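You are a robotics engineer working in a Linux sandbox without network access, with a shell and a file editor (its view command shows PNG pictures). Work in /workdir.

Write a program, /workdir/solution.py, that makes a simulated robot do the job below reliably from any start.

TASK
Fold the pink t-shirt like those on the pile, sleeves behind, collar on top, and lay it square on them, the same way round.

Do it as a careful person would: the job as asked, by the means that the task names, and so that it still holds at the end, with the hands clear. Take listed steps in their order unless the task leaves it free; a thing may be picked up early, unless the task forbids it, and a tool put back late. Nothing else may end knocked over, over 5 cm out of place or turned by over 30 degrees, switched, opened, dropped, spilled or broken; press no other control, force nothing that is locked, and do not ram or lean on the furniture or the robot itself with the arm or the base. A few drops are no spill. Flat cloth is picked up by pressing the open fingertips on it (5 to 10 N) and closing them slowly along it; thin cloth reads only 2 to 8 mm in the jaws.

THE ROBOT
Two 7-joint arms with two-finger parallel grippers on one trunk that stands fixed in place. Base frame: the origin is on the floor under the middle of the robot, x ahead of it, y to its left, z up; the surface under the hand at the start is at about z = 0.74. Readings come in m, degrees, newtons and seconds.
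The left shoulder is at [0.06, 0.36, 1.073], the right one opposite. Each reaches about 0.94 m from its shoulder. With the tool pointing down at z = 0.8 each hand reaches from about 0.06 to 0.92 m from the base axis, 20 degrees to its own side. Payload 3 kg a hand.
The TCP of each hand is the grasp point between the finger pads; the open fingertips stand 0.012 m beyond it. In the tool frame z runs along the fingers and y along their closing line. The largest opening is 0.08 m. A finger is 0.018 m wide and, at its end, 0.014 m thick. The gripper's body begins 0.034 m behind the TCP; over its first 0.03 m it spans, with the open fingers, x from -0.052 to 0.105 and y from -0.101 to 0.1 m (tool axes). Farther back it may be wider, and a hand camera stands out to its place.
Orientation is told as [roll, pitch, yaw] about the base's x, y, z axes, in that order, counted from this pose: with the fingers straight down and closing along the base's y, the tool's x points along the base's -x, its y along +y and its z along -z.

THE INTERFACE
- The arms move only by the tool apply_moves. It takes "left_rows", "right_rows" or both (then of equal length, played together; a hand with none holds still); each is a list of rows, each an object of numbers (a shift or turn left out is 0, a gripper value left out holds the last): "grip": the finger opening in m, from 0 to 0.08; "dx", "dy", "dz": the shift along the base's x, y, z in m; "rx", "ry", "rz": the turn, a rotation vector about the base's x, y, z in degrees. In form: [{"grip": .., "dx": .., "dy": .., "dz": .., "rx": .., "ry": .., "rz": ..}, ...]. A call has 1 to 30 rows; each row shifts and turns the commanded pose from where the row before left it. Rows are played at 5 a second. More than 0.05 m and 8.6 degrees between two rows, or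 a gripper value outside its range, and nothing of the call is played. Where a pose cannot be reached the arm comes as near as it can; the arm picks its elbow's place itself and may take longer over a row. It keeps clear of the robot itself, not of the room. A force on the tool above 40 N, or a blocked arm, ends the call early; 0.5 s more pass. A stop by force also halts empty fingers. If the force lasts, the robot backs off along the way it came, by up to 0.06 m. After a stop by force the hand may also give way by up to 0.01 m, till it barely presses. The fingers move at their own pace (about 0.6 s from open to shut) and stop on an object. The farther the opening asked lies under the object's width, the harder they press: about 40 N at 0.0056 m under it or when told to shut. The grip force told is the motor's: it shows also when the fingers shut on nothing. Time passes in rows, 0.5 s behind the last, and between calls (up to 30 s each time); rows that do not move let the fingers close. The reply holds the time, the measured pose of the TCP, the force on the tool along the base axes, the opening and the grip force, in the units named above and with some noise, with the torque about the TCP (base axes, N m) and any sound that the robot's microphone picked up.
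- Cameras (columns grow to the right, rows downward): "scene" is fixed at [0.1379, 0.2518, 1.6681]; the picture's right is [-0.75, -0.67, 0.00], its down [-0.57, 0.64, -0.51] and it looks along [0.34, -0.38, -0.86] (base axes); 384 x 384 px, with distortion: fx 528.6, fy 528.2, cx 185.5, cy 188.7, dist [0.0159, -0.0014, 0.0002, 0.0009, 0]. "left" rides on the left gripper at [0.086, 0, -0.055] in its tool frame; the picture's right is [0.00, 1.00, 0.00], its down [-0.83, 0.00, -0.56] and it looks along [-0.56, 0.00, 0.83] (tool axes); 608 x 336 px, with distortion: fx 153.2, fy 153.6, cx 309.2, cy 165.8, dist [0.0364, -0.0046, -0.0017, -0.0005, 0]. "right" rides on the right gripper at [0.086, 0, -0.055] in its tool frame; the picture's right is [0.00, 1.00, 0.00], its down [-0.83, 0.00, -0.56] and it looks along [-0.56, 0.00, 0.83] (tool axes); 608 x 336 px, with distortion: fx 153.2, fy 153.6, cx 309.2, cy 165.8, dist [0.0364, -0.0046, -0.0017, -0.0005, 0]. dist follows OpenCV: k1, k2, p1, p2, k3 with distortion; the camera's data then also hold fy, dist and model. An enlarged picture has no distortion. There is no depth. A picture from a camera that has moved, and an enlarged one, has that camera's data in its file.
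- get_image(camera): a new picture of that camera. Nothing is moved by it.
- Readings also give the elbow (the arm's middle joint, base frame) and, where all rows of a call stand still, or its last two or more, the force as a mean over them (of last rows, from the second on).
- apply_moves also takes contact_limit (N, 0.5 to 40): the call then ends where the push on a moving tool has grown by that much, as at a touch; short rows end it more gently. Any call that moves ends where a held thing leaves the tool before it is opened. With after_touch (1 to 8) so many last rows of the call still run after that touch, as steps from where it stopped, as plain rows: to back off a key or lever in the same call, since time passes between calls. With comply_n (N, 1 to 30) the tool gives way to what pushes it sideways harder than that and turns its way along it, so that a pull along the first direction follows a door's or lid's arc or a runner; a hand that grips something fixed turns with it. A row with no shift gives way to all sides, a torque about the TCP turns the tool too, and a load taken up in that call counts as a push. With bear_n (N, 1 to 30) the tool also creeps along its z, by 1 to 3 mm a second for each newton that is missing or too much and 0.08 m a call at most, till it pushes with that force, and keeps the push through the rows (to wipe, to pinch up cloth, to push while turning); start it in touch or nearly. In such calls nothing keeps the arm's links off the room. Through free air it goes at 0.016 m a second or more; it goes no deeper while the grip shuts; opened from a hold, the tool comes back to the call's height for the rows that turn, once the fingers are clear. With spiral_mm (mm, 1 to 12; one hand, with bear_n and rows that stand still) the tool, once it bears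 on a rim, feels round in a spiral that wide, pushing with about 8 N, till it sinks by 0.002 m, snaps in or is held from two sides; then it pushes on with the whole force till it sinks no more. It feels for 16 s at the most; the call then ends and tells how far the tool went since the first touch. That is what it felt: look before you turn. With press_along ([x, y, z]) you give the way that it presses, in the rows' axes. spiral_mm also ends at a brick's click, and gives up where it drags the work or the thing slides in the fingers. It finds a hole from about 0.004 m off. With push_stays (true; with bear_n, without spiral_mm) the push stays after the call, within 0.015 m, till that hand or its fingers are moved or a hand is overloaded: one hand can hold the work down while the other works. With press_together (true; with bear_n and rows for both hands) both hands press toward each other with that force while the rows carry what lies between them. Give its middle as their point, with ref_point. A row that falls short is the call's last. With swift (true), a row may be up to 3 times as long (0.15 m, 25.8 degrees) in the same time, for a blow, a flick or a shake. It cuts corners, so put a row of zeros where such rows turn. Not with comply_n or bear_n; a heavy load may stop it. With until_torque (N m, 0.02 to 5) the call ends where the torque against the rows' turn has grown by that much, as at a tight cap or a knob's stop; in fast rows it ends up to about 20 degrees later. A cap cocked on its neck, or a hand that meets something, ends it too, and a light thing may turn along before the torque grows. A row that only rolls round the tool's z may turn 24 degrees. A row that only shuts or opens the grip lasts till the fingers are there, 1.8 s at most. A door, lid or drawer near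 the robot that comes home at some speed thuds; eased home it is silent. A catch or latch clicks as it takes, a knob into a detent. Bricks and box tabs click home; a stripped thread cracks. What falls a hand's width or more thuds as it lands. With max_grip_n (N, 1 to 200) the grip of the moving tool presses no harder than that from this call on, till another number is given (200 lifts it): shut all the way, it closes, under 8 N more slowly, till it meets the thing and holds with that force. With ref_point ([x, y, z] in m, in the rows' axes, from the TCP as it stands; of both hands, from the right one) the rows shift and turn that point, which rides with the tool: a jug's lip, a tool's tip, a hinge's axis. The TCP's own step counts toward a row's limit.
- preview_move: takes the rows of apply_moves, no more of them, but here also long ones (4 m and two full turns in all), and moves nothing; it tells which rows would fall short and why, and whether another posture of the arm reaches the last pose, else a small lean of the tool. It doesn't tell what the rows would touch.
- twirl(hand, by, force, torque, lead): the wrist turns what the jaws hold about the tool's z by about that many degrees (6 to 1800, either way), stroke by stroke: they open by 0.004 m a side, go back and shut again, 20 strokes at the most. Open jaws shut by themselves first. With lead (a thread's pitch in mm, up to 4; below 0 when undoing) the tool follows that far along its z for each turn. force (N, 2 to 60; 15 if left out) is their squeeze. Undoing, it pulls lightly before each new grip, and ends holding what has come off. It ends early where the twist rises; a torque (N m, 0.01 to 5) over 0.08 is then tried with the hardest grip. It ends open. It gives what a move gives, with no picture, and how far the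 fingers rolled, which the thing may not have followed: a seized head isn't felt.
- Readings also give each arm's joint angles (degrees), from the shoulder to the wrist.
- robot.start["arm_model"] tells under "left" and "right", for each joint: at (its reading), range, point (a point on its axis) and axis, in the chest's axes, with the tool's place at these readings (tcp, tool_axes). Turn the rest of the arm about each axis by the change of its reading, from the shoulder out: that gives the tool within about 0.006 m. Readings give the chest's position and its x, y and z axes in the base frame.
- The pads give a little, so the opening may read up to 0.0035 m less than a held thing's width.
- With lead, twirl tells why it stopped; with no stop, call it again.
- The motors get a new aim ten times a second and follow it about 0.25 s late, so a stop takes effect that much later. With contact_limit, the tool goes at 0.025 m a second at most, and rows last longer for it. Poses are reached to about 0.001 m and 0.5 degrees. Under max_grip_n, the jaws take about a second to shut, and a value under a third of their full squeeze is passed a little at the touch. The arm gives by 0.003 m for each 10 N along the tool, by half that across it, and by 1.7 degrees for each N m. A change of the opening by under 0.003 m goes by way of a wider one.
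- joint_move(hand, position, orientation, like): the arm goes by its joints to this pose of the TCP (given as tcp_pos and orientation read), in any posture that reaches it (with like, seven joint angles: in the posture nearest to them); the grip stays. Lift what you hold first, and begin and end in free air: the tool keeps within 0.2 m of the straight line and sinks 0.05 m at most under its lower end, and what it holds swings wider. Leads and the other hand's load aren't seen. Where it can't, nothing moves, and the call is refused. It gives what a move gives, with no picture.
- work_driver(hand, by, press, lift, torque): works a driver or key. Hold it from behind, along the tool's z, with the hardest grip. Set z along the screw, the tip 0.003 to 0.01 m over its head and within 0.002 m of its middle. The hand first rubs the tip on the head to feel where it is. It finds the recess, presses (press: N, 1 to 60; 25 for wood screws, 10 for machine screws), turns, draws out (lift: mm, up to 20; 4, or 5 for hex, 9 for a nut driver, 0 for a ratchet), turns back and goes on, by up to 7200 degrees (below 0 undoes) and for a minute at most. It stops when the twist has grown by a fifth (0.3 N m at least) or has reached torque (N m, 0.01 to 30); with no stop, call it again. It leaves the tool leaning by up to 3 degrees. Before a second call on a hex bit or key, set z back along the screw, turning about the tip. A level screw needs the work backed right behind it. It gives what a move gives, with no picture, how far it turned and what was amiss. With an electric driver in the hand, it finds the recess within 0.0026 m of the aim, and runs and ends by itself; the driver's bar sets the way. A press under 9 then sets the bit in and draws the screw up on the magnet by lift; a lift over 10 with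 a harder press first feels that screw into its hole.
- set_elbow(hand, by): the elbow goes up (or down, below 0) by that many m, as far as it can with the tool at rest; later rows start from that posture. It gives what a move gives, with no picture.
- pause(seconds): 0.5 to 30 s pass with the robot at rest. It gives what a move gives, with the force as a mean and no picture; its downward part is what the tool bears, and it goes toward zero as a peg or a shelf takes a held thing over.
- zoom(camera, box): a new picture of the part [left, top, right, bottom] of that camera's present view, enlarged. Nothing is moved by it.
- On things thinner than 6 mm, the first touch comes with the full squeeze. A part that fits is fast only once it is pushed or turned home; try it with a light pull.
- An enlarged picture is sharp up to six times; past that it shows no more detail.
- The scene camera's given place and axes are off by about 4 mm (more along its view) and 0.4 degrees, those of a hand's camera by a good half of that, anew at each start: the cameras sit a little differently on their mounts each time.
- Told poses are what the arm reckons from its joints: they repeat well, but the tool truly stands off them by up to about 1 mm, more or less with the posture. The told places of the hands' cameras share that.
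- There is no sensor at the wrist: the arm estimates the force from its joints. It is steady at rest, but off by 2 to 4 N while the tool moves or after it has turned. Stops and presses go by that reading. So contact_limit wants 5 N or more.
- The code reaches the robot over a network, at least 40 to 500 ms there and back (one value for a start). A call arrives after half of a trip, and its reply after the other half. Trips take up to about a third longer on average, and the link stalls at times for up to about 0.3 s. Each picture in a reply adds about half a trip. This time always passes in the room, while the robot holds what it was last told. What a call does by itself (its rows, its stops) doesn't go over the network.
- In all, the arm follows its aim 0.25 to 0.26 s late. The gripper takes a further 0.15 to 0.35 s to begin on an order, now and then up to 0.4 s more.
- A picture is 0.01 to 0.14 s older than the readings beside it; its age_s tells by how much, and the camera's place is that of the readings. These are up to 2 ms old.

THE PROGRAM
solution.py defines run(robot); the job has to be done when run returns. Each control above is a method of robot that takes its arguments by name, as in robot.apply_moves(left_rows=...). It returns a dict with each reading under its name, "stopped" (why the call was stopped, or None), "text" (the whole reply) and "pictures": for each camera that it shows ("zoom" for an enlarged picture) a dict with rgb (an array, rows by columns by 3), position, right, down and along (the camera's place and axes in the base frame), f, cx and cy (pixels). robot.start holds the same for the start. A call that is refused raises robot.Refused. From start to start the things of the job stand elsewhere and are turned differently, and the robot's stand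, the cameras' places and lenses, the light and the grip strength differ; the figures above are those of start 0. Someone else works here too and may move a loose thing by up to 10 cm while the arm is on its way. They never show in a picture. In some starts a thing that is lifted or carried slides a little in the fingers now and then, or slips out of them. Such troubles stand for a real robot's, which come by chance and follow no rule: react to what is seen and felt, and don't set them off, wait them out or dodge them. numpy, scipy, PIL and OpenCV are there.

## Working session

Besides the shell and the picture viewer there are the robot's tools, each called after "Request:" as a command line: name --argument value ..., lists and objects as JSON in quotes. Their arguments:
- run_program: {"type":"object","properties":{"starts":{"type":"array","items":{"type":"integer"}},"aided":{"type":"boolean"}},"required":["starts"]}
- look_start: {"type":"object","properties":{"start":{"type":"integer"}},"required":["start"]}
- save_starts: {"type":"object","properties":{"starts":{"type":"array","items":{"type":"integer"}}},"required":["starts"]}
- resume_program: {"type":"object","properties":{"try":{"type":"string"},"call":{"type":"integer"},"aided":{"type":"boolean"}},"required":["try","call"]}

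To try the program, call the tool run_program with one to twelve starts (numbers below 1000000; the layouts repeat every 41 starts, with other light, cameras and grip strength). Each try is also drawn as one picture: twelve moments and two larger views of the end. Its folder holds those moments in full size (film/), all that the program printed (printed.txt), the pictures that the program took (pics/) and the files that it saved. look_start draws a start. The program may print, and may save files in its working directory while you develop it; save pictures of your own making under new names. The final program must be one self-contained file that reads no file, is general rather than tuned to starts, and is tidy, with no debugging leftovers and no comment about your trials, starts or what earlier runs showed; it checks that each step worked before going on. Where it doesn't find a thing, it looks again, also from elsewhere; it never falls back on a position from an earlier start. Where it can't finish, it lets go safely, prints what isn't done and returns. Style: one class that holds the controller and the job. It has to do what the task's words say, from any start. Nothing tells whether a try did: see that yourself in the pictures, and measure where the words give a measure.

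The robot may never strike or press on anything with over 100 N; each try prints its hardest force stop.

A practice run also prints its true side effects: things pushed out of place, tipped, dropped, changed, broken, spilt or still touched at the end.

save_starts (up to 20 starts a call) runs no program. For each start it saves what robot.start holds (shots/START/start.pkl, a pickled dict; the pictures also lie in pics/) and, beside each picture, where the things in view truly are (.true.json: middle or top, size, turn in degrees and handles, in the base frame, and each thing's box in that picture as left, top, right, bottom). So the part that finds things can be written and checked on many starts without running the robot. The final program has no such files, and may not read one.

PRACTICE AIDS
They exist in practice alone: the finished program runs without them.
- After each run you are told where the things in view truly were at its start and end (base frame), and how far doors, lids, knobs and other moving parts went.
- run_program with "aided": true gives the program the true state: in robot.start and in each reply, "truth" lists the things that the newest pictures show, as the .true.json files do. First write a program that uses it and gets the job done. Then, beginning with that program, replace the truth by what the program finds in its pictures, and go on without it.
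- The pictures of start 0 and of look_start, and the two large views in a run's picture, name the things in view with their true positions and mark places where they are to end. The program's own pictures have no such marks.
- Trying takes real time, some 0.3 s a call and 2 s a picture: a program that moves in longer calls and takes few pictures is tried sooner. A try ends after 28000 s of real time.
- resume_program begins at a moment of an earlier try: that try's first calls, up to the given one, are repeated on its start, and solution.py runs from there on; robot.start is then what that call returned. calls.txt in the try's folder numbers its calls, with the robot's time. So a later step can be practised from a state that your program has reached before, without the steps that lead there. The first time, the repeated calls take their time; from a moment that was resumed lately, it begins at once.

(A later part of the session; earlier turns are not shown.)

```bash
cd /workdir && sed -n 1,520p src/core.py
```

```text
"""Spread a crumpled t-shirt, fold it and lay it on the pile of folded ones.

Places and directions in the table's plane are complex numbers, x + iy, in the base frame.
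"""
import re
from collections import namedtuple
from contextlib import suppress

import cv2
import numpy as np
from scipy import ndimage, optimize
from scipy.spatial.transform import Rotation

LEFT, RIGHT = HANDS = ("left", "right")
SIDE = {LEFT: 1, RIGHT: -1}
SHOULDER = {LEFT: 0.06 + 0.36j, RIGHT: 0.06 - 0.36j}
SHOULDER_Z = 1.073
ARM_LENGTH = 0.705                  # from the shoulder to the wrist, nearly stretched
# The right wrist seen from above, from the tool's axis: away from the shoulder + i to the left.
WRIST = np.array([0, -0.044, -0.088, -0.088 + 0.06j])

TABLE_Z = 0.74
TABLE_SIZE = 0.70 + 1.24j
TOUCH_Z = TABLE_Z + 0.0125          # TCP height with the fingertips on the bare table
CLOTH_Z = TABLE_Z + 0.004
PACKET_Z = TABLE_Z + 0.013
PILE_Z = TABLE_Z + 0.06
STACK_Z = PILE_Z + 0.022
PILE_HALF = 0.122 + 0.1075j         # half length and half width of a folded shirt
PILE_FLOWER = -0.009 + 0.006j       # its printed flower, seen from its middle
# The folded strip tapers, so that its lower half stays hidden under the upper one.
TOP_WIDTH, HEM_WIDTH = 0.2, 0.17
PACKET_FLOWER = 0.016               # how far the flower of the newly folded shirt lies ahead of its middle
# Half of the shirt's top edge, from the collar's middle outward: up the shirt + i across it.
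NECKLINE = np.array([0, 0.002 + 0.025j, 0.012 + 0.055j, 0.066j, -0.02 + 0.11j])
SLEEVE_TIP, HEM_CORNER = -0.116 + 0.26j, -0.455 + 0.166j
HALF_SHIRT = np.r_[NECKLINE, -0.045 + 0.165j, SLEEVE_TIP, -0.206 + 0.208j, -0.193 + 0.163j, HEM_CORNER]
# Where to press on the shirt to slide it, from its collar.
PRESSES = (np.array([-0.08, -0.17, -0.29, -0.39])[:, None] + [-0.055j, 0, 0.055j]).ravel()
# The last stations of laying a hanging shirt down: distance from the end, height, share of the slant, lean.
LAY_DOWN = [(0.1, 0.065, 0.4, 15), (0.04, 0.015, 0.1, 25), (0, 0, 0, 25)]
LAY_LOOSELY = [(0.1, 0.08, 0, 0)]

CELL = 0.002
GRID = np.arange(0.1, 1.2, CELL)[:, None] + 1j * np.arange(-0.8, 0.8, CELL)
CLEAR_VIEW = (114, 0, 504, 214)     # the part of a hand camera's picture above the fingers
WHOLE_VIEW = (0, 0, 608, 336)

# tilt points the way the fingers lean, and its length is the angle in radians.
Aim = namedtuple("Aim", "at z yaw tilt grip", defaults=(0j, None))
# Both hands, span apart; angle is the direction from the right hand to the left one.
# The left hand is higher by slant.
Bar = namedtuple("Bar", "at z angle span slant tilt", defaults=(0.0, 0j))
Frame = namedtuple("Frame", "at axis")
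Sight = namedtuple("Sight", "points outline flower")
# One side of the shirt lying free: its hem corner, its sleeve's tip, and the ways up it and out from it.
Flank = namedtuple("Flank", "hem sleeve up out")


class Setback(Exception):
    """A step did not work out."""


def heading(angle):
    return np.exp(1j * np.radians(angle))


def bearing(vector, around=0.0, period=360.0):
    """The direction in degrees, counted so that it lies nearest to `around`."""
    return (np.angle(vector, deg=True) - around + period / 2) % period - period / 2 + around


def unit(vector):
    return vector / np.maximum(abs(vector), 1e-9)


def least(*values):
    return np.min(np.broadcast_arrays(*values), axis=0)


class ShirtFolder:
    def __init__(self, robot):
        self.robot = robot
        self.state = robot.start
        self.table = None           # near right corner
        self.pile = None            # Frame; the axis points to the collar
        self.up = None              # the way from the hem to the collar, once folding has begun
        self.halved = False         # whether the strip has been folded in two
        self.lays = 0               # how often in a row the shirt was laid down by its side
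        self.slides = 0             # how often in a row it was slid
        self.setbacks = 0           # how many steps in a row went wrong
        self.twist = 0.0            # yaw of the hands against the line between them

    # ------------------------------------------------------------------ moving

    @staticmethod
    def rotation(yaw, tilt):
        return Rotation.from_rotvec([tilt.imag, -tilt.real, 0]) * Rotation.from_euler("z", yaw, degrees=True)

    @staticmethod
    def spare_reach(hand, at, z, tilt):
        """How much farther the arm could stretch in this pose."""
        flat, up = np.sin(abs(tilt)) * unit(tilt), -np.cos(abs(tilt))
        out, rise = at - 0.207 * flat - SHOULDER[hand], z - 0.207 * up - SHOULDER_Z
        along = (out * np.conj(flat)).real + rise * up
        across = np.sqrt(np.maximum(abs(out) ** 2 + rise ** 2 - along ** 2, 0))
        return ARM_LENGTH - np.hypot(along, across - 0.088)

    @staticmethod
    def wrist_bend(distance, z, lean):
        """The wrist's angle in degrees (0 is straight) for a TCP this far out; -90 if the elbow would jam."""
        wrist = distance + 1j * (z - SHOULDER_Z) + (0.207j - 0.088) * np.exp(1j * lean)
        forearm = np.arccos(np.minimum((abs(wrist) ** 2 + 0.0476) / (0.7856 * abs(wrist)), 1))
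        return np.where(abs(wrist) > 0.23, np.degrees(np.angle(wrist) - forearm - lean) + 78, -90)

    def within_reach(self, hand, aim):
        """The aim with its lean changed just enough to get there with the wrist still bent."""
        out = aim.at - SHOULDER[hand]
        changes = np.radians(np.arange(-90, 90, 0.5))
        tilts = aim.tilt + unit(out) * changes
        bend = self.wrist_bend(abs(out), aim.z, (tilts / unit(out)).real)
        fault = np.maximum(-bend, 0) + 1000 * np.maximum(-self.spare_reach(hand, aim.at, aim.z, tilts), 0)
        return aim._replace(tilt=tilts[np.argmin(fault + abs(changes))])

    def leaning(self, hand, at, z, yaw, tilt):
        """An Aim with as much of this tilt as the arm takes with its elbow upright and its wrist at ease."""
        out = at - SHOULDER[hand]
        leans = (tilt / unit(out)).real - np.radians(np.arange(60))
        at_ease = self.wrist_bend(abs(out), z, leans) > 10
        return Aim(at, z, yaw, leans[np.argmax(at_ease)] * unit(out))

    def pose(self, hand):
        x, y, z = self.state[hand + "_tcp_pos"]
        turn = Rotation.from_euler("xyz", self.state[hand + "_orientation"], degrees=True)
        fingers = turn.apply([0, 0, -1])
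        tilt = unit(complex(*fingers[:2])) * np.arccos(min(-fingers[2], 1))
        ahead = (self.rotation(0, tilt).inv() * turn).apply([1, 0, 0])
        return Aim(complex(x, y), z, bearing(complex(*ahead[:2]), -80 * SIDE[hand]), tilt)

    def steps(self, hand, start, goal, count):
        """Shifts and turns that lead from one aim to the next in so many rows."""
        aims = [start] + [
            self.within_reach(hand, Aim(*(a + (b - a) * k / count for a, b in zip(start[:4], goal[:4]))))
            for k in range(1, count + 1)]
        turns = [self.rotation(aim.yaw, aim.tilt) for aim in aims]
        return np.hstack([np.diff([[aim.at.real, aim.at.imag, aim.z] for aim in aims], axis=0),
                          [(b * a.inv()).as_rotvec(degrees=True) for a, b in zip(turns, turns[1:])]])

    @staticmethod
    def wrist_gap(left, right):
        """The room between the two wrists when they stand over these places."""
        return least(*(abs(left + one * unit(left - SHOULDER[LEFT]) - right - other * unit(right - SHOULDER[RIGHT]))
                       for one in WRIST.conj() for other in WRIST)) - 0.128

    def apart(self, way, gap):
        """The aims within reach, and splayed just enough to keep this gap between the wrists."""
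        if len(way) == 1:
            return {hand: self.within_reach(hand, aim) for hand, aim in way.items()}
        inward, choices = unit(way[RIGHT].at - way[LEFT].at), []
        for splay in np.radians(np.arange(0, 15)):
            aims = {hand: self.within_reach(hand, way[hand]._replace(tilt=way[hand].tilt + side * splay * inward))
                    for hand, side in SIDE.items()}
            wrists = [aim.at - 0.207 * np.sin(abs(aim.tilt)) * unit(aim.tilt) for aim in aims.values()]
            choices.append((self.wrist_gap(*wrists), aims))
            if choices[-1][0] > gap:
                break
        return max(choices, key=lambda choice: choice[0])[1]

    def rows(self, start, goal, speed):
        """The rows from the start's aims to the goal's, each a dict from hand to row."""
        count = 1
        while True:
            steps = {hand: self.steps(hand, start[hand], goal[hand], count) for hand in goal}
            sizes = np.linalg.norm(np.vstack(list(steps.values())).reshape(-1, 2, 3), axis=2)
            excess = (sizes / [speed / 5, 8.5]).max()
            if excess <= 1:
                break
            if count > 200:
                raise Setback("a pose is out of reach")
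            count = int(np.ceil(count * excess))
        grips = {hand: {} if aim.grip is None else {"grip": aim.grip} for hand, aim in goal.items()}
        return [{hand: dict(zip(("dx", "dy", "dz", "rx", "ry", "rz"), steps[hand][k].tolist()), **grips[hand])
                 for hand in goal} for k in range(count)]

    def play(self, rows, **options):
        """Run the rows. Returns the index of the one that fell short, if any did."""
        for first in range(0, len(rows), 30):
            self.state = self.robot.apply_moves(
                **{hand + "_rows": [row[hand] for row in rows[first:first + 30]] for hand in rows[0]}, **options)
            stopped = self.state["stopped"]
            if stopped and "contact_limit" in options and "force" in stopped:
                break
            if stopped:
                raise Setback(stopped)
            short = re.search(r"out of reach\D*(\d+)", self.state["text"])
            if short:
                return first + int(short[1]) - 1
        return None

    def move(self, *ways, speed=0.245, **options):
        """Go through the ways, each a dict from hand to Aim. Where an arm falls short, go on with less lean."""
        hands, lean = [hand for hand in HANDS if any(hand in way for way in ways)], 1.0
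        while ways:
            last, rows, ends = {hand: self.pose(hand) for hand in hands}, [], []
            for way in ways:
                goal = self.apart(last | {hand: aim._replace(tilt=lean * aim.tilt) for hand, aim in way.items()},
                                  0.025 - 0.02 * lean)
                rows += self.rows(last, goal, speed)
                ends.append(len(rows))
                last = goal
            short = self.play(rows, **options)
            if short is None:
                return
            ways = ways[np.searchsorted(ends, short, "right"):]
            if all(abs(aim.at - self.pose(hand).at) + abs(aim.z - self.pose(hand).z) < 0.008
                   for hand, aim in ways[0].items()):
                ways = ways[1:]
            elif lean > 0:
                lean -= 0.5
            else:
                raise Setback("a pose was out of reach")

    def nudge(self, hands, *rows, **options):
        self.play([dict.fromkeys(hands, row) for row in rows], **options)

    def unwind(self):
        """Bring an arm whose elbow or wrist has wandered off back to its upright posture."""
        for hand in HANDS:
            aim = self.pose(hand)
            out = unit(aim.at - SHOULDER[hand])
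            elbow = (complex(*self.state[hand + "_elbow"][:2]) - SHOULDER[hand]) / out
            joints = self.state[hand + "_joint angles"]
            if abs(elbow.imag) > 0.08 or abs(joints[2]) > 45 or abs(joints[4]) > 70:
                swing = -SIDE[hand] * bearing(out)
                self.state = self.robot.joint_move(
                    hand=hand, position=self.state[hand + "_tcp_pos"], orientation=self.state[hand + "_orientation"],
                    like=[swing, 10, 0, 90, 0, 90, SIDE[hand] * aim.yaw + swing])

    def bar(self):
        left, right = self.pose(LEFT), self.pose(RIGHT)
        return Bar((left.at + right.at) / 2, (left.z + right.z) / 2, bearing(left.at - right.at, 90),
                   abs(left.at - right.at), left.z - right.z)

    def on_bar(self, bar):
        return {hand: self.leaning(hand, bar.at + side * bar.span / 2 * heading(bar.angle),
                                   bar.z + side * bar.slant / 2, bar.angle - 90 - 90 * side + self.twist, bar.tilt)
                for hand, side in SIDE.items()}

    def carry(self, *bars, **options):
        """Move both hands as one through the bars."""
        ways, last = [], self.bar()
        for bar in bars:
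            count = int(abs(bar.angle - last.angle) / 25) + 1
            ways += [self.on_bar(Bar(*(a + (b - a) * k / count for a, b in zip(last, bar))))
                     for k in range(1, count + 1)]
            last = bar
        self.move(*ways, **options)

    # ------------------------------------------------------------------ seeing

    @staticmethod
    def sample(picture, places, z):
        """Red, green and blue at these places of a level plane; NaN outside the picture."""
        rays = np.stack([places.real, places.imag, np.full(places.shape, z)], -1) - picture["position"]
        depth = np.maximum(rays @ picture["along"], 0.01)
        column, row = ((rays @ picture[axis] / depth * picture["f"] + picture[middle]).astype("f4")
                       for axis, middle in (("right", "cx"), ("down", "cy")))
        colours = cv2.remap(picture["rgb"].astype("f4") + 1, column, row, cv2.INTER_LINEAR,
                            borderValue=(np.nan,) * 3)
        return np.moveaxis(colours, -1, 0)

    @staticmethod
    def cells(places):
        """The places as (column, row) of GRID."""
        offset = (np.asarray(places) - GRID[0, 0]) / CELL
        return np.stack([offset.imag, offset.real], -1).round().astype("i4")

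    @staticmethod
    def flowers(red, green, blue):
        """Where the yellow hearts of printed flowers are."""
        yellow = (blue < 0.66 * green) & (green > 0.7 * red) & (red > 0.95 * green)
        labels, count = ndimage.label(ndimage.binary_opening(yellow))
        sizes = np.bincount(labels.ravel()) * CELL ** 2
        return [GRID[labels == k].mean() for k in range(1, count + 1) if 1e-4 < sizes[k] < 1.2e-3]

    def photograph(self, hand, box=CLEAR_VIEW):
        return self.robot.zoom(camera=hand, box=list(box))["pictures"]["zoom"]

    def find_table(self, pictures):
        """The near right corner of the table-sized rectangle that holds the most blue."""
        votes = np.zeros(GRID.shape)
        for picture in pictures:
            red, green, blue = self.sample(picture, GRID, TABLE_Z)
            tint = (green + blue) / (2 * red)
            usual = np.nanpercentile(tint[abs(GRID - 0.62) < 0.28], 75)
            votes += (tint > 0.93 * usual).astype(float) - ((tint < 0.91 * usual) & (tint > 0.62 * usual))
        size = self.cells(GRID[0, 0] + TABLE_SIZE)
        score = cv2.matchTemplate(votes.astype("f4"), np.ones(size[::-1], "f4"), cv2.TM_CCORR)
        return GRID[np.unravel_index(np.argmax(score), score.shape)]

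    def match_folded(self, picture, flower):
        """How well a folded shirt fits round this flower, and its Frame."""
        steps = np.arange(-0.14, 0.141, 0.004)
        local = (steps[:, None] + 1j * steps).ravel()
        pattern = ((abs(local.real) > 0.114) | (abs(local.imag) > 0.1)) * 0.5
        from_flower = local - PILE_FLOWER
        pattern[(abs(from_flower.real + 0.066) < 0.007) & (abs(from_flower.imag) < 0.05)] = 1.5
        used = abs(from_flower) > 0.045
        axes = heading(np.arange(0, 360.0))
        red, green, _ = self.sample(picture, flower + axes[:, None] * from_flower[used], PILE_Z)
        paleness = np.nan_to_num(np.clip(green / red, 0.55, 0.8), nan=0.68)
        pattern = pattern[used] - pattern[used].mean()
        score = paleness @ pattern / (paleness.std(axis=1) * pattern.std() * pattern.size + 1e-9)
        axis = axes[np.argmax(score)]
        return score.max(), Frame(flower - PILE_FLOWER * axis, axis)

    def find_pile(self, picture):
        """The Frame of the pile's top shirt."""
        flowers = self.flowers(*self.sample(picture, GRID, PILE_Z))
        matches = [self.match_folded(picture, flower) for flower in flowers
                   if self.pile is None or abs(flower - self.pile.at) < 0.14]
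        score, frame = max(matches, key=lambda match: match[0], default=(0, None))
        return frame if score > 0.55 else None

    def find_stacked(self, picture):
        """The Frame of the shirt laid on the pile, from its flower and the lettering below that."""
        sight = self.find_shirt(picture, STACK_Z)
        if sight is None or sight.flower is None:
            return None
        ring = sight.points[abs(abs(sight.points - sight.flower) - 0.066) < 0.014]
        red, green, _ = self.sample(picture, ring[None], STACK_Z)[:, 0]
        letters = np.clip(np.nan_to_num(green / red - np.nanmedian(green / red)) - 0.1, 0, 0.1)
        axis = unit((letters * (sight.flower - ring)).sum())
        return Frame(sight.flower - PACKET_FLOWER * axis, axis)

    def find_shirt(self, picture, z=CLOTH_Z):
        """The Sight of the largest pink thing at this height; below its top, the pile is left out."""
        red, green, blue = self.sample(picture, GRID, z)
        pink = ((red > 1.3 * green + 4) & (blue > 0.9 * green) & (red > blue)).astype("u1")
        if z < PILE_Z:
            corners = self.pile.at + self.pile.axis * self.rectangle(PILE_HALF + 0.01 + 0.01j)
            eye, eye_z = complex(*picture["position"][:2]), picture["position"][2]
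            shadow = np.r_[corners, eye + (corners - eye) * (eye_z - z) / (eye_z - PILE_Z)]
            cv2.fillConvexPoly(pink, cv2.convexHull(self.cells(shadow)), 0)
        pink = cv2.morphologyEx(pink, cv2.MORPH_CLOSE, np.ones((3, 3)))
        pink = cv2.morphologyEx(pink, cv2.MORPH_OPEN, np.ones((3, 3)))
        contours = cv2.findContours(pink, cv2.RETR_EXTERNAL, cv2.CHAIN_APPROX_NONE)[0]
        contour = max(contours, key=cv2.contourArea, default=None)
        if contour is None or cv2.contourArea(contour) * CELL ** 2 < 0.012:
            return None
        mask = cv2.fillPoly(np.zeros_like(pink), [contour], 1) > 0
        flowers = [at for at in self.flowers(red, green, blue) if mask[tuple(self.cells(at)[::-1])]]
        ring = ndimage.uniform_filter1d(GRID[contour[:, 0, 1], contour[:, 0, 0]], 3, mode="wrap")
        if (np.conj(ring) * np.roll(ring, -1)).imag.sum() < 0:
            ring = ring[::-1]
        run = np.cumsum(abs(ring - np.roll(ring, 1)))
        outline = np.interp(np.arange(run[0], run[-1], CELL), run, ring)
        return Sight(GRID[mask], outline, flowers[0] if flowers else None)

    @staticmethod
    def fit_line(points):
        """The Frame of the line through the points, from first to last, and how far they stray from it."""
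        middle = points.mean()
        axis = heading(bearing(((points - middle) ** 2).sum(), 2 * bearing(points[-1] - points[0])) / 2)
        return Frame(middle, axis), ((points - middle) / axis).imag.std()

    def find_flanks(self, sight, straight):
        """Every square corner from which an edge, straight for so many cells, leads to a sleeve; the best first."""
        found = []
        for sense in (1, -1):
            ring = sight.outline[::sense]
            bend = sense * bearing((np.roll(ring, -18) - ring) / (ring - np.roll(ring, 18)))
            for index in np.flatnonzero((bend > 50) & (bend == ndimage.maximum_filter1d(bend, 31, mode="wrap"))):
                path = np.resize(np.roll(ring, -index), max(len(ring), 300))
                side, side_stray = self.fit_line(path[10:straight])
                hem, hem_stray = self.fit_line(path[::-1][10:180 - straight])
                out = -1j * sense * side.axis
                along, across = ((path[:300] - path[0]) / side.axis).real, ((path[:300] - side.at) / out).real
                tip = 130 + np.argmax((across + 0.3 * along)[130:])
                misfit = np.array([side_stray / 0.007, hem_stray / 0.007,
                                   (sense * bearing(hem.axis / side.axis) - 88) / 32,
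                                   (across[tip] - 0.095) / 0.07, (along[tip] - 0.34) / 0.07,
                                   (np.roll(bend, -index)[tip % len(ring)] - 90) / 50,
                                   across[straight:tip].min() / 0.03, across[straight] / 0.025])
                if abs(misfit).max() < 1:
                    found.append(((misfit ** 2).sum(), Flank(path[0], path[tip], side.axis, out)))
        return [flank for _, flank in sorted(found, key=lambda entry: entry[0])]

    def match_shirt(self, sight):
        """The best match among the flat shirt and those with one side folded in.

        Returns how well it overlaps, the sides that are still out (1 is left) and the collar's rough Frame.
        """
        whole, axes = np.r_[HALF_SHIRT, HALF_SHIRT[::-1].conj()], heading(np.arange(0, 360, 1.5))
        half = np.interp(whole.real, [HEM_CORNER.real, 0], [HEM_WIDTH, TOP_WIDTH]) / 2 + 0.004
        folded = whole.real + 1j * np.clip(whole.imag, -half, half)
        middle, anchor, matches = sight.points.mean(), GRID.mean() + 0.2, []
        for sides in ((1, -1), (1,), (-1,)):
            shape = np.where(np.isin(np.sign(whole.imag), sides), whole, folded)
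            mask = cv2.fillPoly(np.zeros(GRID.shape, "u1"), [self.cells(anchor + shape)], 1)
            centre = GRID[mask > 0].mean()
            cells = self.cells(centre + (sight.points[::11] - middle) / axes[:, None]).astype("f4")
            shared = cv2.remap(mask, cells, None, cv2.INTER_NEAREST).mean(axis=1) * len(sight.points)
            axis = axes[np.argmax(shared)]
            matches.append((shared.max() / (len(sight.points) + mask.sum() - shared.max()), sides,
                            Frame(middle + (anchor - centre) * axis, axis)))
        return max(matches, key=lambda match: match[0])

    @staticmethod
    def find_collar(sight, rough):
        """The middle of the stretch of outline near this Frame that is most like the collar, and its misfit."""
        edge = np.r_[NECKLINE[:0:-1].conj(), NECKLINE]
        run = np.r_[0, np.cumsum(abs(np.diff(edge)))]
        model = np.interp(np.arange(0.02, run[-1] - 0.02, CELL), run, edge)
        ring = sight.outline
        stretches = ring[(np.arange(len(ring))[:, None] + np.arange(len(model))) % len(ring)]
        middles, centred = stretches.mean(axis=1, keepdims=True), model - model.mean()
        axes = unit((stretches - middles) @ centred.conj())[:, None]
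        errors = (stretches - middles) / axes - centred
        misfit = np.sqrt((abs(errors) ** 2).mean(axis=1) + 4 * (abs(errors[:, 8:] - errors[:, :-8]) ** 2).mean(axis=1))
        places = (middles - model.mean() * axes)[:, 0]
        misfit += (abs(places - rough.at) > 0.045) | (abs(bearing(axes[:, 0] / rough.axis)) > 18)
        return places[np.argmin(misfit)], misfit.min()

    @staticmethod
    def rectangle(half):
        return np.array([half, -half.conjugate(), -half, half.conjugate()])

    def viewpoint(self, y):
        """A pose from which a hand's camera sees the table's whole depth around this y."""
        near = 0.3 if self.table is None else self.table.real
        pitch = np.interp(near, [0.22, 0.42], [19, 4])
        return Aim(0.57 + 1j * y, 1.27, 0.0, -np.radians(pitch) + 0j, 0.08)

    def survey(self, z=CLOTH_Z):
        """Look down with both empty hands, note where the pile is and return the shirt's Sight, if any."""
        for shift in (0, -0.12, 0.12):
            over_pile = np.clip(-0.3 if self.pile is None else self.pile.at.imag, -0.42, -0.28)
            self.move({LEFT: self.viewpoint(0.17 + shift), RIGHT: self.viewpoint(over_pile + shift)})
            self.unwind()
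            pictures = [self.photograph(hand) for hand in HANDS]
            if self.table is None:
                self.table = self.find_table(pictures)
            # After a setback, what lies on top of the pile may be the shirt itself.
            if self.pile is None or not self.setbacks:
                self.pile = self.find_pile(pictures[1]) or self.pile or self.find_pile(pictures[0])
            sight = self.pile and (self.find_shirt(pictures[0], z) or self.find_shirt(pictures[1], z))
            if sight:
                return sight
        if self.pile is None:
            raise Setback("the pile is not to be seen")
        return None

    # ------------------------------------------------------------------ room to work

    def off_pile(self, places):
        local = (places - self.pile.at) / self.pile.axis
        along, across = abs(local.real) - PILE_HALF.real, abs(local.imag) - PILE_HALF.imag
        return np.hypot(np.maximum(along, 0), np.maximum(across, 0)) + np.minimum(np.maximum(along, across), 0)

    def off_walls(self, places):
        gap = self.table + TABLE_SIZE - places
        return np.minimum(gap.real, gap.imag)

    def cloth_room(self, places):
        """How far cloth at these places stays from the pile and the table's edges."""
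        inside = places - self.table
        return least(inside.real, inside.imag, self.off_walls(places) - 0.03, self.off_pile(places) - 0.03)

    def hand_room(self, hand, at, z, yaw):
        """How far the gripper stays from the walls, the pile and the robot's own body."""
        bulk = 0.17j + (0.13 if z < TABLE_Z + 0.42 else 0.08)      # high up, only the fingers point at the far wall
        room = least(abs(at - SHOULDER[hand]) - 0.345, at.real - 0.27, self.off_walls(at + bulk))
        if z < PILE_Z + 0.04:
            for corner in (0.04 + 0.102j, 0.04 - 0.102j, -0.04 + 0.102j, -0.04 - 0.102j, 0.052,
                           -0.105 + 0.05j, -0.105 - 0.05j, -0.105):
                room = np.minimum(room, 3 * (self.off_pile(at + corner * heading(yaw)) - 0.015))
        return room

    def free_room(self, hand, at, z, yaw):
        """The room for a pose in which the hand may lean outward, the more the higher it is."""
        lean = np.radians(np.interp(z - TABLE_Z, [0.02, 0.1, 0.3], [15, 40, 60]))
        spare = self.spare_reach(hand, at, z, lean * unit(at - SHOULDER[hand]))
        return np.minimum(self.hand_room(hand, at, z, yaw), spare)

    def pinch_room(self, hand, at, yaw):
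        """The room for a pinch, and the lean it takes; both fingertips have to stay level."""
        leans = np.radians([0, -8, 8, -16, 16, -24]).reshape(-1, *[1] * np.ndim(at * yaw))
        spare = self.spare_reach(hand, at, TOUCH_Z, leans * heading(yaw))
        lean = leans.ravel()[np.argmax(np.minimum(spare, 0), axis=0)]
        room = least(self.hand_room(hand, at, TOUCH_Z, yaw), spare.max(axis=0), (at - self.table).real - 0.008)
        return room, lean * heading(yaw)

    def arms_room(self, left, right):
        """Positive where each hand keeps clear of the other wrist and forearm, and neither reaches across."""
        span, splay = abs(left - right), 0.016 * unit(left - right)
        room = (np.interp(span, [0.15, 0.3], [32, 68]) - abs(bearing(left - right, 95) - 95)) * 0.002
        for hand, own, other in ((LEFT, left, right), (RIGHT, right, left)):
            local = (other - own) / unit(own - SHOULDER[hand])
            room = np.minimum(room, abs(local - np.minimum(local.real, 0)) - 0.08)
        return least(room, span - 0.135, self.wrist_gap(left + splay, right - splay))

    def pair_room(self, left, right, closing=None):
        """The room for pinching two places at once, closing across their line unless told otherwise."""
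        angle = bearing(left - right, 90)
        if closing is not None:
            angle = bearing(1j * closing, angle, 180)
        return least(self.pinch_room(LEFT, left, angle - 180)[0],
                     self.pinch_room(RIGHT, right, angle)[0], self.arms_room(left, right))

    def carry_room(self, left, right, z):
        """The room for holding the shirt at two places."""
        angle = bearing(left - right, 90)
        return least(self.free_room(LEFT, left, z, angle - 180), self.free_room(RIGHT, right, z, angle),
                     self.arms_room(left, right))

    def either_room(self, one, other, closing=None):
        return np.maximum(self.pair_room(one, other, closing), self.pair_room(other, one, closing))

    # ------------------------------------------------------------------ handling cloth
```

```bash
cd /workdir && sed -n 520,995p src/core.py
```

```text
    # ------------------------------------------------------------------ handling cloth

    def touching(self, hand, at, yaw, floor=0.0):
        """The Aim with both fingertips on the table, or on something `floor` higher."""
        tilt = self.pinch_room(hand, at, yaw)[1]
        return Aim(at, TOUCH_Z + floor + 0.0008 + 0.007 * abs(tilt), yaw, tilt)

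    def set_down_fingers(self, places, yaws, opening, floor=0.0):
        """Bring the open fingertips down on the cloth. True if they met it above the table."""
        aims = {hand: self.touching(hand, at, yaws[hand], floor)._replace(grip=opening) for hand, at in places.items()}
        above = [{hand: aim._replace(z=aim.z + height) for hand, aim in aims.items()} for height in (0.11, 0.03, 0.02)]
        self.move(*above)
        self.move(aims, contact_limit=7)
        return bool(self.state["stopped"])

    def pinch(self, places, yaws, opening=0.04, floor=0.0):
        self.slides = 0
        if self.set_down_fingers(places, yaws, opening, floor):
            self.nudge(places, {}, {}, {}, {"grip": 0.0}, bear_n=6)
        else:
            self.nudge(places, {"grip": 0.0})
        missed = [hand for hand in places if not self.holds(hand)]
        if missed:
            self.nudge(missed, {"dz": 0.015}, {"grip": opening + 0.01}, {"dz": -0.013})
            self.nudge(missed, {}, {}, {}, {"grip": 0.0}, bear_n=7)
        self.check_hold(places)

    def holds(self, hand):
        return 0.0006 < self.state[hand + "_opening"] < 0.03 and self.state[hand + "_grip_force"] > 3

    def check_hold(self, hands=HANDS):
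        if not all(self.holds(hand) for hand in hands):
            raise Setback("the fingers hold no cloth")

    def pinch_pair(self, one, other, closing=None, opening=0.04):
        """Pinch two places, each with the hand that suits it. True if the left hand has the first."""
        in_order = self.pair_room(one, other, closing) >= self.pair_room(other, one, closing)
        left, right = (one, other) if in_order else (other, one)
        angle = bearing(left - right, 90)
        yaw = angle if closing is None else bearing(1j * closing, angle, 180)
        self.twist = yaw - angle
        self.pinch({LEFT: left, RIGHT: right}, {LEFT: yaw - 180, RIGHT: yaw}, opening)
        return in_order

    def let_go(self, away, opening=0.016):
        """Open a little, slip off the cloth in this direction and rise."""
        self.nudge(HANDS, {"grip": opening})
        off = {hand: self.pose(hand) for hand in HANDS}
        off = {hand: aim._replace(at=aim.at + 0.026 * away, z=aim.z + 0.007) for hand, aim in off.items()}
        self.move(off, {hand: aim._replace(z=aim.z + 0.083, grip=0.035) for hand, aim in off.items()}, speed=0.11)

    @staticmethod
    def grasp_place(sight, corner, radius=0.028):
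        """A place just inside the outline, next to this corner."""
        tip = sight.outline[np.argmin(abs(sight.outline - corner))]
        return sight.points[abs(sight.points - tip) < radius].mean()

    # ------------------------------------------------------------------ spreading the shirt

    def middle(self):
        """A place over the free part of the table that both hands reach with ease."""
        return complex(np.clip(self.table.real + 0.17, 0.5, 0.6), max(self.pile.at.imag + 0.38, 0.1))

    def draw_out(self, sight):
        """Hang the shirt from one tip, trail it on the table and take its lowest tip as well."""
        tips = sight.outline[::3]
        outward = unit(tips - np.array([sight.points[abs(sight.points - tip) < 0.05].mean() for tip in tips]))
        places, yaws = tips - 0.014 * outward, bearing(1j * outward, -70, 180)
        room = self.pinch_room(LEFT, places, yaws)[0]
        best = np.argmax(abs(tips - sight.points.mean()) - 10 * (room < 0))
        if room[best] < 0:
            raise Setback("the shirt is out of reach")
        self.pinch({LEFT: places[best]}, {LEFT: yaws[best]})
        middle = self.middle()
        end = complex(middle.real, min(middle.imag + 0.27, (self.table + TABLE_SIZE).imag - 0.175))
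        self.move({LEFT: self.pose(LEFT)._replace(z=TABLE_Z + 0.25)}, {LEFT: Aim(middle, TABLE_Z + 0.66, -90)})
        self.move({LEFT: Aim(end - 0.34j, TABLE_Z + 0.58, -90)}, {LEFT: Aim(end, TABLE_Z + 0.24, -90)}, speed=0.2)
        self.check_hold([LEFT])
        trail = self.find_shirt(self.photograph(RIGHT))
        if trail is None:
            raise Setback("the trailing shirt is not to be seen")
        behind = trail.outline[trail.outline.imag < end.imag]
        tip = behind[np.argmax(abs(behind - end))]
        place = self.grasp_place(trail, tip)
        yaws = bearing(place - tip, 90, 180) + np.array([0, -30, 30, -60, 60, -90])
        fits = self.pinch_room(RIGHT, place, yaws)[0] > 0
        if not fits.any():
            raise Setback("the shirt's lowest tip is out of reach")
        self.pinch({RIGHT: place}, {RIGHT: yaws[np.argmax(fits)]})
        self.twist = 0.0

    def lift_taut(self, depth, longest, slant=0.0, feel=True):
        """Raise the held shirt till it hangs free and draw the hands apart till its edge is taut."""
        start = self.bar()
        span = np.sqrt(start.span ** 2 + start.slant ** 2 - slant ** 2) - 0.005
        at = self.middle() + 1j * min(self.off_walls(self.middle() + 0.5j * longest) - 0.175, 0)
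        bar = Bar(at, TABLE_Z + depth + 0.08, np.clip(start.angle, 50, 110), span, slant)
        self.nudge(HANDS, {"dz": 0.03}, {"dz": 0.045})
        if feel:
            self.carry(bar)
            self.check_hold()
            self.carry(bar._replace(span=max(longest, span + 0.01)), contact_limit=5)
            self.note("taut", span, self.bar().span)
            longest = self.bar().span - 0.03
        bar = bar._replace(span=longest)
        self.carry(bar)
        self.check_hold()
        return bar

    def plan_lay(self, bar, shape, pairs, side, finish):
        """Where to lay the hanging shirt down: the hands' last Bar, the way they drag it and how far.

        shape and pairs (to be pinched next) are told along that bar and back from it.
        """
        depth = shape.imag.max()
        x, y, angle = (part.ravel() for part in np.meshgrid(
            np.arange(0.28, 0.92, 0.01), np.arange(-0.15, 0.5, 0.02), np.arange(30, 161, 5)))
        at, along = x + 1j * y, heading(angle)
        drag = side * 1j * along

        def laid(point):
            return at + point.real * along - point.imag * drag

        def hands(back, height):
            return self.carry_room(*(laid(side * bar.span / 2 + 1j * back) for side in (1, -1)), TOUCH_Z + 0.013 + height)

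        strokes = depth + np.arange(-0.08, 0.141, 0.02)
        starts = np.array([np.minimum(hands(back, depth), self.off_pile(laid(1j * back)) - 0.15) for back in strokes])
        stroke = strokes[np.maximum(np.cumprod(starts > 0, axis=0).sum(axis=0) - 1, 0)]
        room = least(starts[0], hands(depth / 2, depth / 2), hands(finish[-1][0] - 0.025, finish[-1][1]),
                     *(hands(*station[:2]) for station in finish))
        cloth = least(*(self.cloth_room(laid(point) - 0.01) for point in shape))
        score = 8 * np.minimum(room, 0) + np.minimum(room, 0.01) + 3 * np.minimum(cloth, 0.015) + 0.5 * stroke
        for one, other in pairs:
            score += 0.6 * np.minimum(self.either_room(laid(one), laid(other)), 0.02)
        score -= 0.05 * abs(laid(shape.mean()) - self.middle()) + 6e-4 * abs(angle - 88)
        best = np.argmax(score)
        self.note("lay", at[best], angle[best], side, "room", room[best], "cloth", cloth[best], "stroke", stroke[best])
        return bar._replace(at=at[best], z=TOUCH_Z + 0.013, angle=angle[best]), drag[best], stroke[best]

    def lay(self, bar, shape, pairs, side, finish):
        """Lower the hanging shirt on a slope so that it trails out flat, and let go."""
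        end, drag, stroke = self.plan_lay(bar, shape, pairs, side, finish)
        depth, outward = shape.imag.max(), 40 * (side > 0)
        slope = [(stroke, depth + 0.02, 1, outward), (stroke - 0.015, depth - 0.03, 1, outward)] + finish
        self.carry(*(end._replace(at=end.at - back * drag, z=end.z + height, slant=share * bar.slant,
                                  tilt=-drag * np.radians(lean)) for back, height, share, lean in slope), speed=0.2)
        self.check_hold()
        self.let_go(drag)

    def open_out(self, sight):
        """Take the shirt by two far ends and lay it down, which leaves it doubled over at most once."""
        self.up, self.halved, self.lays = None, False, 0
        self.draw_out(sight)
        bar = self.lift_taut(0.37, 0.58)
        shape = np.array([-bar.span / 2, bar.span / 2, 0.25 + 0.25j, -0.1 + 0.33j, 0.1 + 0.33j, -0.25 + 0.2j])
        self.lay(bar, shape, [(0.26 + 0.22j, -0.1 + 0.27j)], -1, LAY_LOOSELY)

    def lay_by_side(self, sight, flanks):
        """Hang the shirt from a hem corner and the sleeve above it, and lay it out toward the robot."""
        # Laid by its near side, the shirt keeps the same face up; laid by the far one, it turns over.
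        wanted = -1 if sight.flower is None else 1
        flank = max(flanks, key=lambda flank: wanted * flank.out.real > 0)
        hem, sleeve = self.grasp_place(sight, flank.hem), self.grasp_place(sight, flank.sleeve)
        inner = flank.hem + np.array([0.05, 0.12, 0.26, 0.33]) * flank.up - 0.05 * flank.out
        if self.make_room(sight, np.r_[inner, inner - 0.09 * flank.out],
                          lambda moved: self.either_room(moved(hem), moved(sleeve))):
            return
        self.lays += 1
        collar = -1 if self.pinch_pair(hem, sleeve) else 1
        bar = self.lift_taut(0.46, self.hs[0], collar * self.hs[1], False)
        shape = collar * np.array([-0.18, 0.18, 0.27, 0.24, 0.06, -0.26]) + 1j * np.array([0, 0, 0.21, 0.32, 0.47, 0.32])
        self.lay(bar, shape, [shape[:2], shape[-2:] - 0.03j], 1, LAY_DOWN)

    # ------------------------------------------------------------------ folding

    def plan_slide(self, sight, presses, need, turn_cost):
        """Where to press on the shirt, and how to shift and turn it about its middle to give need(move) room."""
        middle = sight.points.mean()
        x, y, turn = (part.ravel() for part in np.meshgrid(
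            np.arange(-0.2, 0.201, 0.0125), np.arange(-0.32, 0.321, 0.02), np.arange(-195, 196, 7.5)))
        shift = x + 1j * y

        def moved(place, share=1.0, pick=slice(None)):
            return middle + share * shift[pick] + (place - middle) * heading(share * turn[pick])

        rim = cv2.approxPolyDP(cv2.convexHull(self.cells(sight.outline)), 4, True)[:, 0]
        rim = GRID[rim[:, 1], rim[:, 0]]
        cloth = least(0.01, *(self.cloth_room(moved(place, share)) + 0.02 * (share < 1)
                              for place in rim for share in (0.33, 0.67, 1)))
        room = np.minimum(need(moved), 0.025)
        gain = 3 * room + 3 * np.minimum(room, 0) + 2 * cloth - 0.1 * abs(shift) - turn_cost * abs(turn)
        goal = np.argmax(gain)
        # A slide that makes no room yet counts by how near it comes to the best one.
        gain = np.where(room >= min(room[goal], 0.003) - 0.005, gain,
                        gain[goal] - 0.12 + 2 * cloth - 0.3 * abs(shift - shift[goal]) - 1e-3 * abs(turn - turn[goal]))
        spread = 0.6 * abs(presses - presses[0]).max()
        presses = [place for place in presses if (abs(sight.points - place) < 0.025).sum() * CELL ** 2 > 0.0017]
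        pairs = [(left, right) for left in presses for right in presses
                 if abs(left - right) > spread and self.pair_room(left, right) >= 0]
        for picks in np.array_split(np.argsort(-gain), 40) if pairs else []:
            scores = np.array([
                gain[picks] + 0.2 * abs(left - right) + ((left + right - 2 * middle) * shift[picks].conj()).real / 2
                - 100 * (least(*(self.pair_room(moved(left, share, picks), moved(right, share, picks))
                                 for share in (0.33, 0.67, 1))) < 0) for left, right in pairs])
            pair, pick = np.unravel_index(np.argmax(scores), scores.shape)
            if scores[pair, pick] > -50:
                self.note("slide", shift[picks[pick]], turn[picks[pick]], room[picks[pick]], cloth[picks[pick]], "span", abs(np.subtract(*pairs[pair])), "goal", shift[goal], turn[goal], room[goal])
                return dict(zip(HANDS, pairs[pair])), shift[picks[pick]], turn[picks[pick]]
        raise Setback("the shirt lies where the hands cannot slide it")

    def make_room(self, sight, presses, need, turn_cost=1e-3):
        """Slide the shirt under both hands if need(move) finds no room where it lies. True if it was slid."""
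        room = need(lambda place: place)
        if room > 0.012 * self.setbacks - 0.008 - 0.004 * self.slides:
            return False
        if self.slides > 3:
            raise Setback("the shirt does not slide as it should")
        self.note("need", room)
        places, shift, turn = self.plan_slide(sight, presses, need, turn_cost)
        if abs(shift) < 0.015 and turn == 0 and room > -0.03:
            return False
        self.slides += 1
        angle, middle = bearing(places[LEFT] - places[RIGHT], 90), sight.points.mean()
        self.set_down_fingers(places, {LEFT: angle - 180, RIGHT: angle}, 0.045)
        self.nudge(HANDS, {}, {}, {}, bear_n=5)
        down = {hand: self.pose(hand) for hand in HANDS}
        self.move(*({hand: self.touching(hand, middle + share * shift + (aim.at - middle) * heading(share * turn),
                                         aim.yaw + share * turn)._replace(z=aim.z) for hand, aim in down.items()}
                    for share in np.linspace(0, 1, 3 + int(abs(turn) / 15))[1:]), speed=0.12, bear_n=5)
        self.nudge(HANDS, {"dz": 0.03}, {"dz": 0.045})
        self.up = self.up and self.up * heading(turn)
        return True

    def turn_over(self, radii, outward, rest):
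        """Swing the held edge over on these radii, bring it down `rest` above the table and let go."""
        start = {hand: self.pose(hand) for hand in HANDS}
        self.move(*({hand: self.leaning(hand, aim.at - outward * radius * (1 - np.cos(np.pi * share)),
                                        TOUCH_Z + rest * share + 0.78 * max(radius, 0.05) * np.sin(np.pi * share),
                                        aim.yaw, outward * np.radians(25) * max(2 * share - 1, 0))
                     for (hand, aim), radius in zip(start.items(), radii)} for share in np.linspace(0, 1, 8)[1:]),
                  speed=0.16)
        self.check_hold()
        self.let_go(-outward)

    def plan_side_fold(self, sight):
        """If the shirt lies smooth on its face with a side still out: its collar, that Flank and its fold's Frame."""
        overlap, sides, rough = self.match_shirt(sight)
        (collar, misfit), up = self.find_collar(sight, rough), rough.axis
        self.note("match", overlap, sides, misfit, float(bearing(up)), sight.flower is not None) if overlap > 0.8 else None
        if sight.flower is not None or overlap < 0.895 or misfit > 0.0085:
            return None
        plans = []
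        for out in 1j * up * np.array(sides):
            along, across = ((sight.outline - collar) / up).real, ((sight.outline - collar) / out).real
            tips = [np.argmax(across - 1.2 * along), np.argmax(across + 0.3 * along)]
            faults = along[tips] + 1j * across[tips] - [HEM_CORNER, SLEEVE_TIP]
            if (abs(faults.real) > 0.045).any() or (faults.imag < [-0.075, -0.035]).any():
                self.note("faults", faults)
                return None
            flank = Flank(*sight.outline[tips], up, out)
            low, high = flank.hem - (HEM_CORNER.imag - HEM_WIDTH / 2) * out, collar + TOP_WIDTH / 2 * out
            if len(sides) == 1:
                folded = (across < 0) & (along > -0.42) & (along < -0.06)
                edge, stray = self.fit_line(sight.outline[folded][np.argsort(along[folded])])
                half = ((collar - edge.at) / edge.axis * up / out).real
                self.note("edge", stray, half)
                if stray > 0.006 or not 0.085 < half < 0.124:
                    return None
                # A hem corner that lies nearer than it should is ruffled, and has that much slack.
                corner = (flank.hem - edge.at) / edge.axis
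                slack = max(HEM_CORNER.imag + HEM_WIDTH / 2 - abs(corner.imag) - 0.01, 0)
                low = edge.at + corner.real * edge.axis + (HEM_WIDTH - slack / 2) * out
                high = collar + (np.clip(2 * half - 0.012, TOP_WIDTH - 0.003, TOP_WIDTH + 0.014) - half) * out
            plans.append((collar, flank, Frame(low, unit(high - low))))
        return max(plans, key=lambda plan: self.either_room(plan[1].hem, plan[1].sleeve))

    def fold_side(self, sight, collar, flank, fold):
        """Fold one side in, with its sleeve."""
        out = flank.out * fold.axis / flank.up
        places = [self.grasp_place(sight, corner) for corner in (flank.hem, flank.sleeve)]
        # Pinching draws the whole shirt a little toward the hands, and the bend takes up cloth.
        radii = [((place - fold.at) / out).real - 0.02 for place in places]
        ends = [place - 2 * radius * out for place, radius in zip(places, radii)]

        def need(moved):
            closing = moved(out) - moved(0j)
            return np.minimum(self.either_room(*map(moved, places), closing),
                              self.either_room(*map(moved, ends), closing) + 0.02)

        self.up = fold.axis
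        if not self.make_room(sight, collar + PRESSES * flank.up, need):
            self.turn_over(radii if self.pinch_pair(*places, out) else radii[::-1], out, 0.015)

    def fit_box(self, sight, axis):
        """Frame and size of the rectangle round a folded shirt whose sides run roughly along the axis."""
        local = (sight.outline - sight.points.mean()) / axis
        beside = abs(local.real) < np.ptp(local.real) / 2 - 0.045
        sides = [local[beside & (sign * local.imag > 0)] for sign in (1, -1)]
        axis *= unit(sum(self.fit_line(side[np.argsort(side.real)])[0].axis for side in sides))
        local = sight.outline / axis
        low, high = (complex(*np.percentile([local.real, local.imag], share, axis=1)) for share in (2, 98))
        return Frame((low + high) / 2 * axis, axis), high - low

    def fold_across(self, sight, strip, size):
        """Fold the strip's upper half onto the lower one, away from the robot, which brings the collar on top."""
        local = (sight.points - strip.at) / strip.axis
        chest = local[abs(local.real - size.real / 2 + 0.065) < 0.02].imag
        middle, half = (chest.max() + chest.min()) / 2, np.ptp(chest) / 2 - 0.019
        corners = np.array([complex(local.real[abs(local.imag - across) < 0.008].max() - 0.018, across)
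                            for across in (middle - half, middle + half)])
        radii = 2 * PILE_HALF.real - 0.007 - (size.real / 2 - corners.real)
        places, pulls = strip.at + corners * strip.axis, np.array([0, 0.04, 0.08, 0.12])

        def rooms(moved):
            """The room for each of the distances by which the held strip could first be pulled nearer."""
            stages = [[[moved(place) for place in places + (pull - share * radii) * strip.axis]
                       for share in (0, 1, 2.1)] for pull in pulls]
            return np.array([least(self.carry_room(*start, TOUCH_Z), self.pair_room(*crease),
                                   self.carry_room(*end, TOUCH_Z), 0.03) for start, crease, end in stages])

        if self.make_room(sight, strip.at + (0.235 + PRESSES) * strip.axis,
                          lambda moved: least(self.pair_room(*map(moved, places)), rooms(moved).max(axis=0)), 2e-4):
            return
        self.pinch_pair(*places, strip.axis, 0.046)
        self.halved, self.up = True, -strip.axis
        pull = pulls[np.argmax(rooms(lambda place: place))] * strip.axis
        self.note("pull", abs(pull), rooms(lambda place: place))
        held = {hand: self.pose(hand) for hand in HANDS}
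        self.move({hand: Aim(aim.at + pull, aim.z + 0.008, aim.yaw) for hand, aim in held.items()}, speed=0.12)
        self.turn_over(radii, strip.axis, 0.022)

    # ------------------------------------------------------------------ stacking

    def over_pile(self, span, along, height, lean=0):
        """The Bar over the pile. Where the left hand would not reach, it stays aside and slants the shirt across."""
        asides = np.arange(0, 0.25, 0.002) * unit(SHOULDER[LEFT] - self.pile.at)
        middle, axis = self.pile.at + along * self.pile.axis, self.pile.axis
        lefts = middle + asides + 0.5j * span * axis
        aside = asides[np.argmax(self.spare_reach(LEFT, lefts, PILE_Z + height, unit(lefts - SHOULDER[LEFT])) > -0.007)]
        slant = -span * np.clip((aside / axis).imag / 0.21, 0, 0.27)
        self.note("aside", along, abs(aside)) if abs(aside) else None
        return Bar(middle + aside, PILE_Z + height, bearing(1j * axis, 90), np.sqrt(span ** 2 - slant ** 2), slant,
                   np.radians(lean) * axis)

    def stack(self, sight, packet, size):
        """Lift the folded shirt by its fold and lay it on the pile, collar first. True if it then lies well."""
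        half = size.imag / 2 - 0.022
        corners = [packet.at + complex(0.014 - size.real / 2, side * half) * packet.axis for side in (1, -1)]
        presses = packet.at + self.rectangle(size / 2 - 0.04 - 0.03j) * packet.axis
        if self.make_room(sight, presses, lambda moved: self.pair_room(*map(moved, corners)), 2e-4):
            return False
        self.pinch_pair(*corners, opening=0.05)
        start, length = self.bar(), size.real - 0.032
        self.carry(*(start._replace(at=start.at + 0.6 * length * (1 - np.cos(angle)) * packet.axis,
                                    z=start.z + length * np.sin(angle)) for angle in np.radians([20, 40, 60])),
                   start._replace(at=start.at + 0.4 * length * packet.axis, z=PILE_Z + length + 0.06), speed=0.15)
        self.check_hold()
        far = size.real / 2 - 0.002
        self.carry(self.over_pile(start.span, far + 0.04, length + 0.06), speed=0.15)
        self.check_hold()
        pile = self.find_pile(self.photograph(RIGHT, WHOLE_VIEW))
        if pile and abs(pile.at - self.pile.at) + 0.1 * abs(pile.axis - self.pile.axis) > 0.025:
            self.note("PILE MOVED", pile)
            self.pile = pile
        slope = [(length + 0.04, length + 0.005, 0), (length, length - 0.008, 0), (0.08, 0.08, 15), (0.03, 0.042, 25),
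                 (0, 0.03, 25)]
        self.carry(*(self.over_pile(start.span, far - length + back, height, lean)
                     for back, height, lean in slope), speed=0.1)
        self.check_hold()
        self.let_go(-self.pile.axis, 0.03)
        return self.check_stack()

    def straighten(self, packet):
        """Take the shirt on the pile by its fold again and steer it into place."""
        left, right = (packet.at + (0.02 - PILE_HALF.real + side * 0.08j) * packet.axis for side in (1, -1))
        angle, self.twist = bearing(left - right, 90), 0.0
        self.pinch({LEFT: left, RIGHT: right}, {LEFT: angle - 180, RIGHT: angle}, 0.05, PILE_Z - TABLE_Z + 0.002)
        bar = self.bar()
        self.carry(bar._replace(z=bar.z + 0.012))
        self.carry(bar._replace(at=bar.at + (0.03 - 0.02j) * packet.axis, z=bar.z + 0.015, tilt=np.radians(20) * packet.axis), speed=0.06)
        self.tr("steered")
        self.let_go(-self.pile.axis, 0.03)

    def check_stack(self):
        """Look straight down on the pile and set the shirt right, or else take it off again. True if it may stay."""
        for tolerance in (0.002, 0.08):
            self.move({LEFT: self.viewpoint(0.17),
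                       RIGHT: Aim(self.pile.at, 1.18, bearing(1j * self.pile.axis, 90), grip=0.08)})
            self.unwind()
            picture = self.photograph(RIGHT)
            sight, packet = self.find_shirt(picture, PILE_Z + 0.016), self.find_stacked(picture)
            if sight is None:
                raise Setback("the pile is not to be seen")
            local = (sight.outline - self.pile.at) / self.pile.axis
            overhang = np.sort(np.maximum(abs(local.real) - PILE_HALF.real, abs(local.imag) - PILE_HALF.imag))[-8]
            if packet is None:
                self.note("stack", overhang, "no top")
                break
            offset, turn = abs(packet.at - self.pile.at), abs(bearing(packet.axis / self.pile.axis))
            self.note("stack", overhang, (packet.at - self.pile.at) / self.pile.axis, float(bearing(packet.axis / self.pile.axis)),
                      np.array([local.real.max() - .122, -local.real.min() - .122, local.imag.max() - .1075, -local.imag.min() - .1075]))
            if overhang < tolerance and offset < tolerance + 0.004 and turn < 10:
                return True
            if offset > 0.16 or turn > 35 or overhang > offset + 0.04 or tolerance > 0.02:
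                break
            self.straighten(packet)
        place = self.pile.at + 0.05 * unit(sight.points.mean() - self.pile.at)
        self.pinch({RIGHT: place}, {RIGHT: bearing(1j * self.pile.axis, 90)}, 0.06, PILE_Z - TABLE_Z + 0.002)
        self.up = None
        raise Setback("the shirt did not lie square on the pile")

    # ------------------------------------------------------------------ the job

    def step(self):
        """Look at the shirt and do what it needs next. True once it lies on the pile."""
        sight = self.survey(PACKET_Z if self.halved else CLOTH_Z)
        if sight is None:
            if not self.halved:
                raise Setback("the shirt is not to be seen")
            return self.check_stack()
        if self.setbacks % 4 == 3:
            return self.open_out(sight)
        if self.up:
            box, size = self.fit_box(sight, self.up)
            fill = len(sight.points) * CELL ** 2 / (size.real * size.imag)
            self.note("box", box.at, float(bearing(box.axis)), size, fill, sight.flower and (sight.flower - box.at) / box.axis)
            if fill > 0.85 and abs(size.imag - 0.207) < 0.022:
                self.up = box.axis
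                if self.halved and abs(size.real - 0.243) < 0.022 and sight.flower is not None:
                    return self.stack(sight, box, size)
                if size.real > 0.45 and not self.halved:
                    return self.fold_across(sight, box, size)
        self.up, self.halved = None, False
        plan = self.plan_side_fold(sight)
        if plan:
            return self.fold_side(sight, *plan)
        # The other sleeve may show halfway up the side.
        flanks = self.find_flanks(sight, 105) or self.find_flanks(sight, 55)[:1]
        if flanks and self.lays < 4:
            return self.lay_by_side(sight, flanks)
        return self.open_out(sight)

    def put_down(self, hands):
        """Bring what these hands hold to the middle of the table."""
        middle = self.middle() + 0.05
        way = {hand: Aim(middle + 0.06j * (len(hands) - 1 + side * len(hands)), TABLE_Z + 0.6, -90 * side) if hand in hands
               else self.viewpoint(middle.imag + 0.3 * side)._replace(yaw=-90 * side) for hand, side in SIDE.items()}
        self.move({hand: self.pose(hand)._replace(z=max(self.pose(hand).z, TABLE_Z + 0.25)) for hand in HANDS}, way)
        self.move({hand: way[hand]._replace(z=TABLE_Z + 0.11) for hand in hands})

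    def let_go_safely(self):
        """Put down whatever the hands hold, open them and raise them."""
        laden = [hand for hand in HANDS if self.holds(hand) and self.pose(hand).z > PILE_Z]
        with suppress(Setback, self.robot.Refused):
            if laden:
                self.put_down(laden)
        for rows in ([{"dz": 0.02}], [{"grip": 0.03}], [{"dz": 0.04}, {"dz": 0.04, "grip": 0.06}]):
            with suppress(Setback, self.robot.Refused):
                self.nudge(HANDS, *rows)

    def work(self):
        trouble = "the shirt would not fold neatly"
        while self.state["t"] < self.limit and self.setbacks < 9:
            try:
                if self.step():
                    return
                self.setbacks = 0
            except (Setback, self.robot.Refused) as setback:
                trouble, self.setbacks = setback, self.setbacks + 1
                self.note("SETBACK", setback)
                self.let_go_safely()
        print("The shirt is not folded and stacked:", trouble)

    def note(self, *a):
        pass
```

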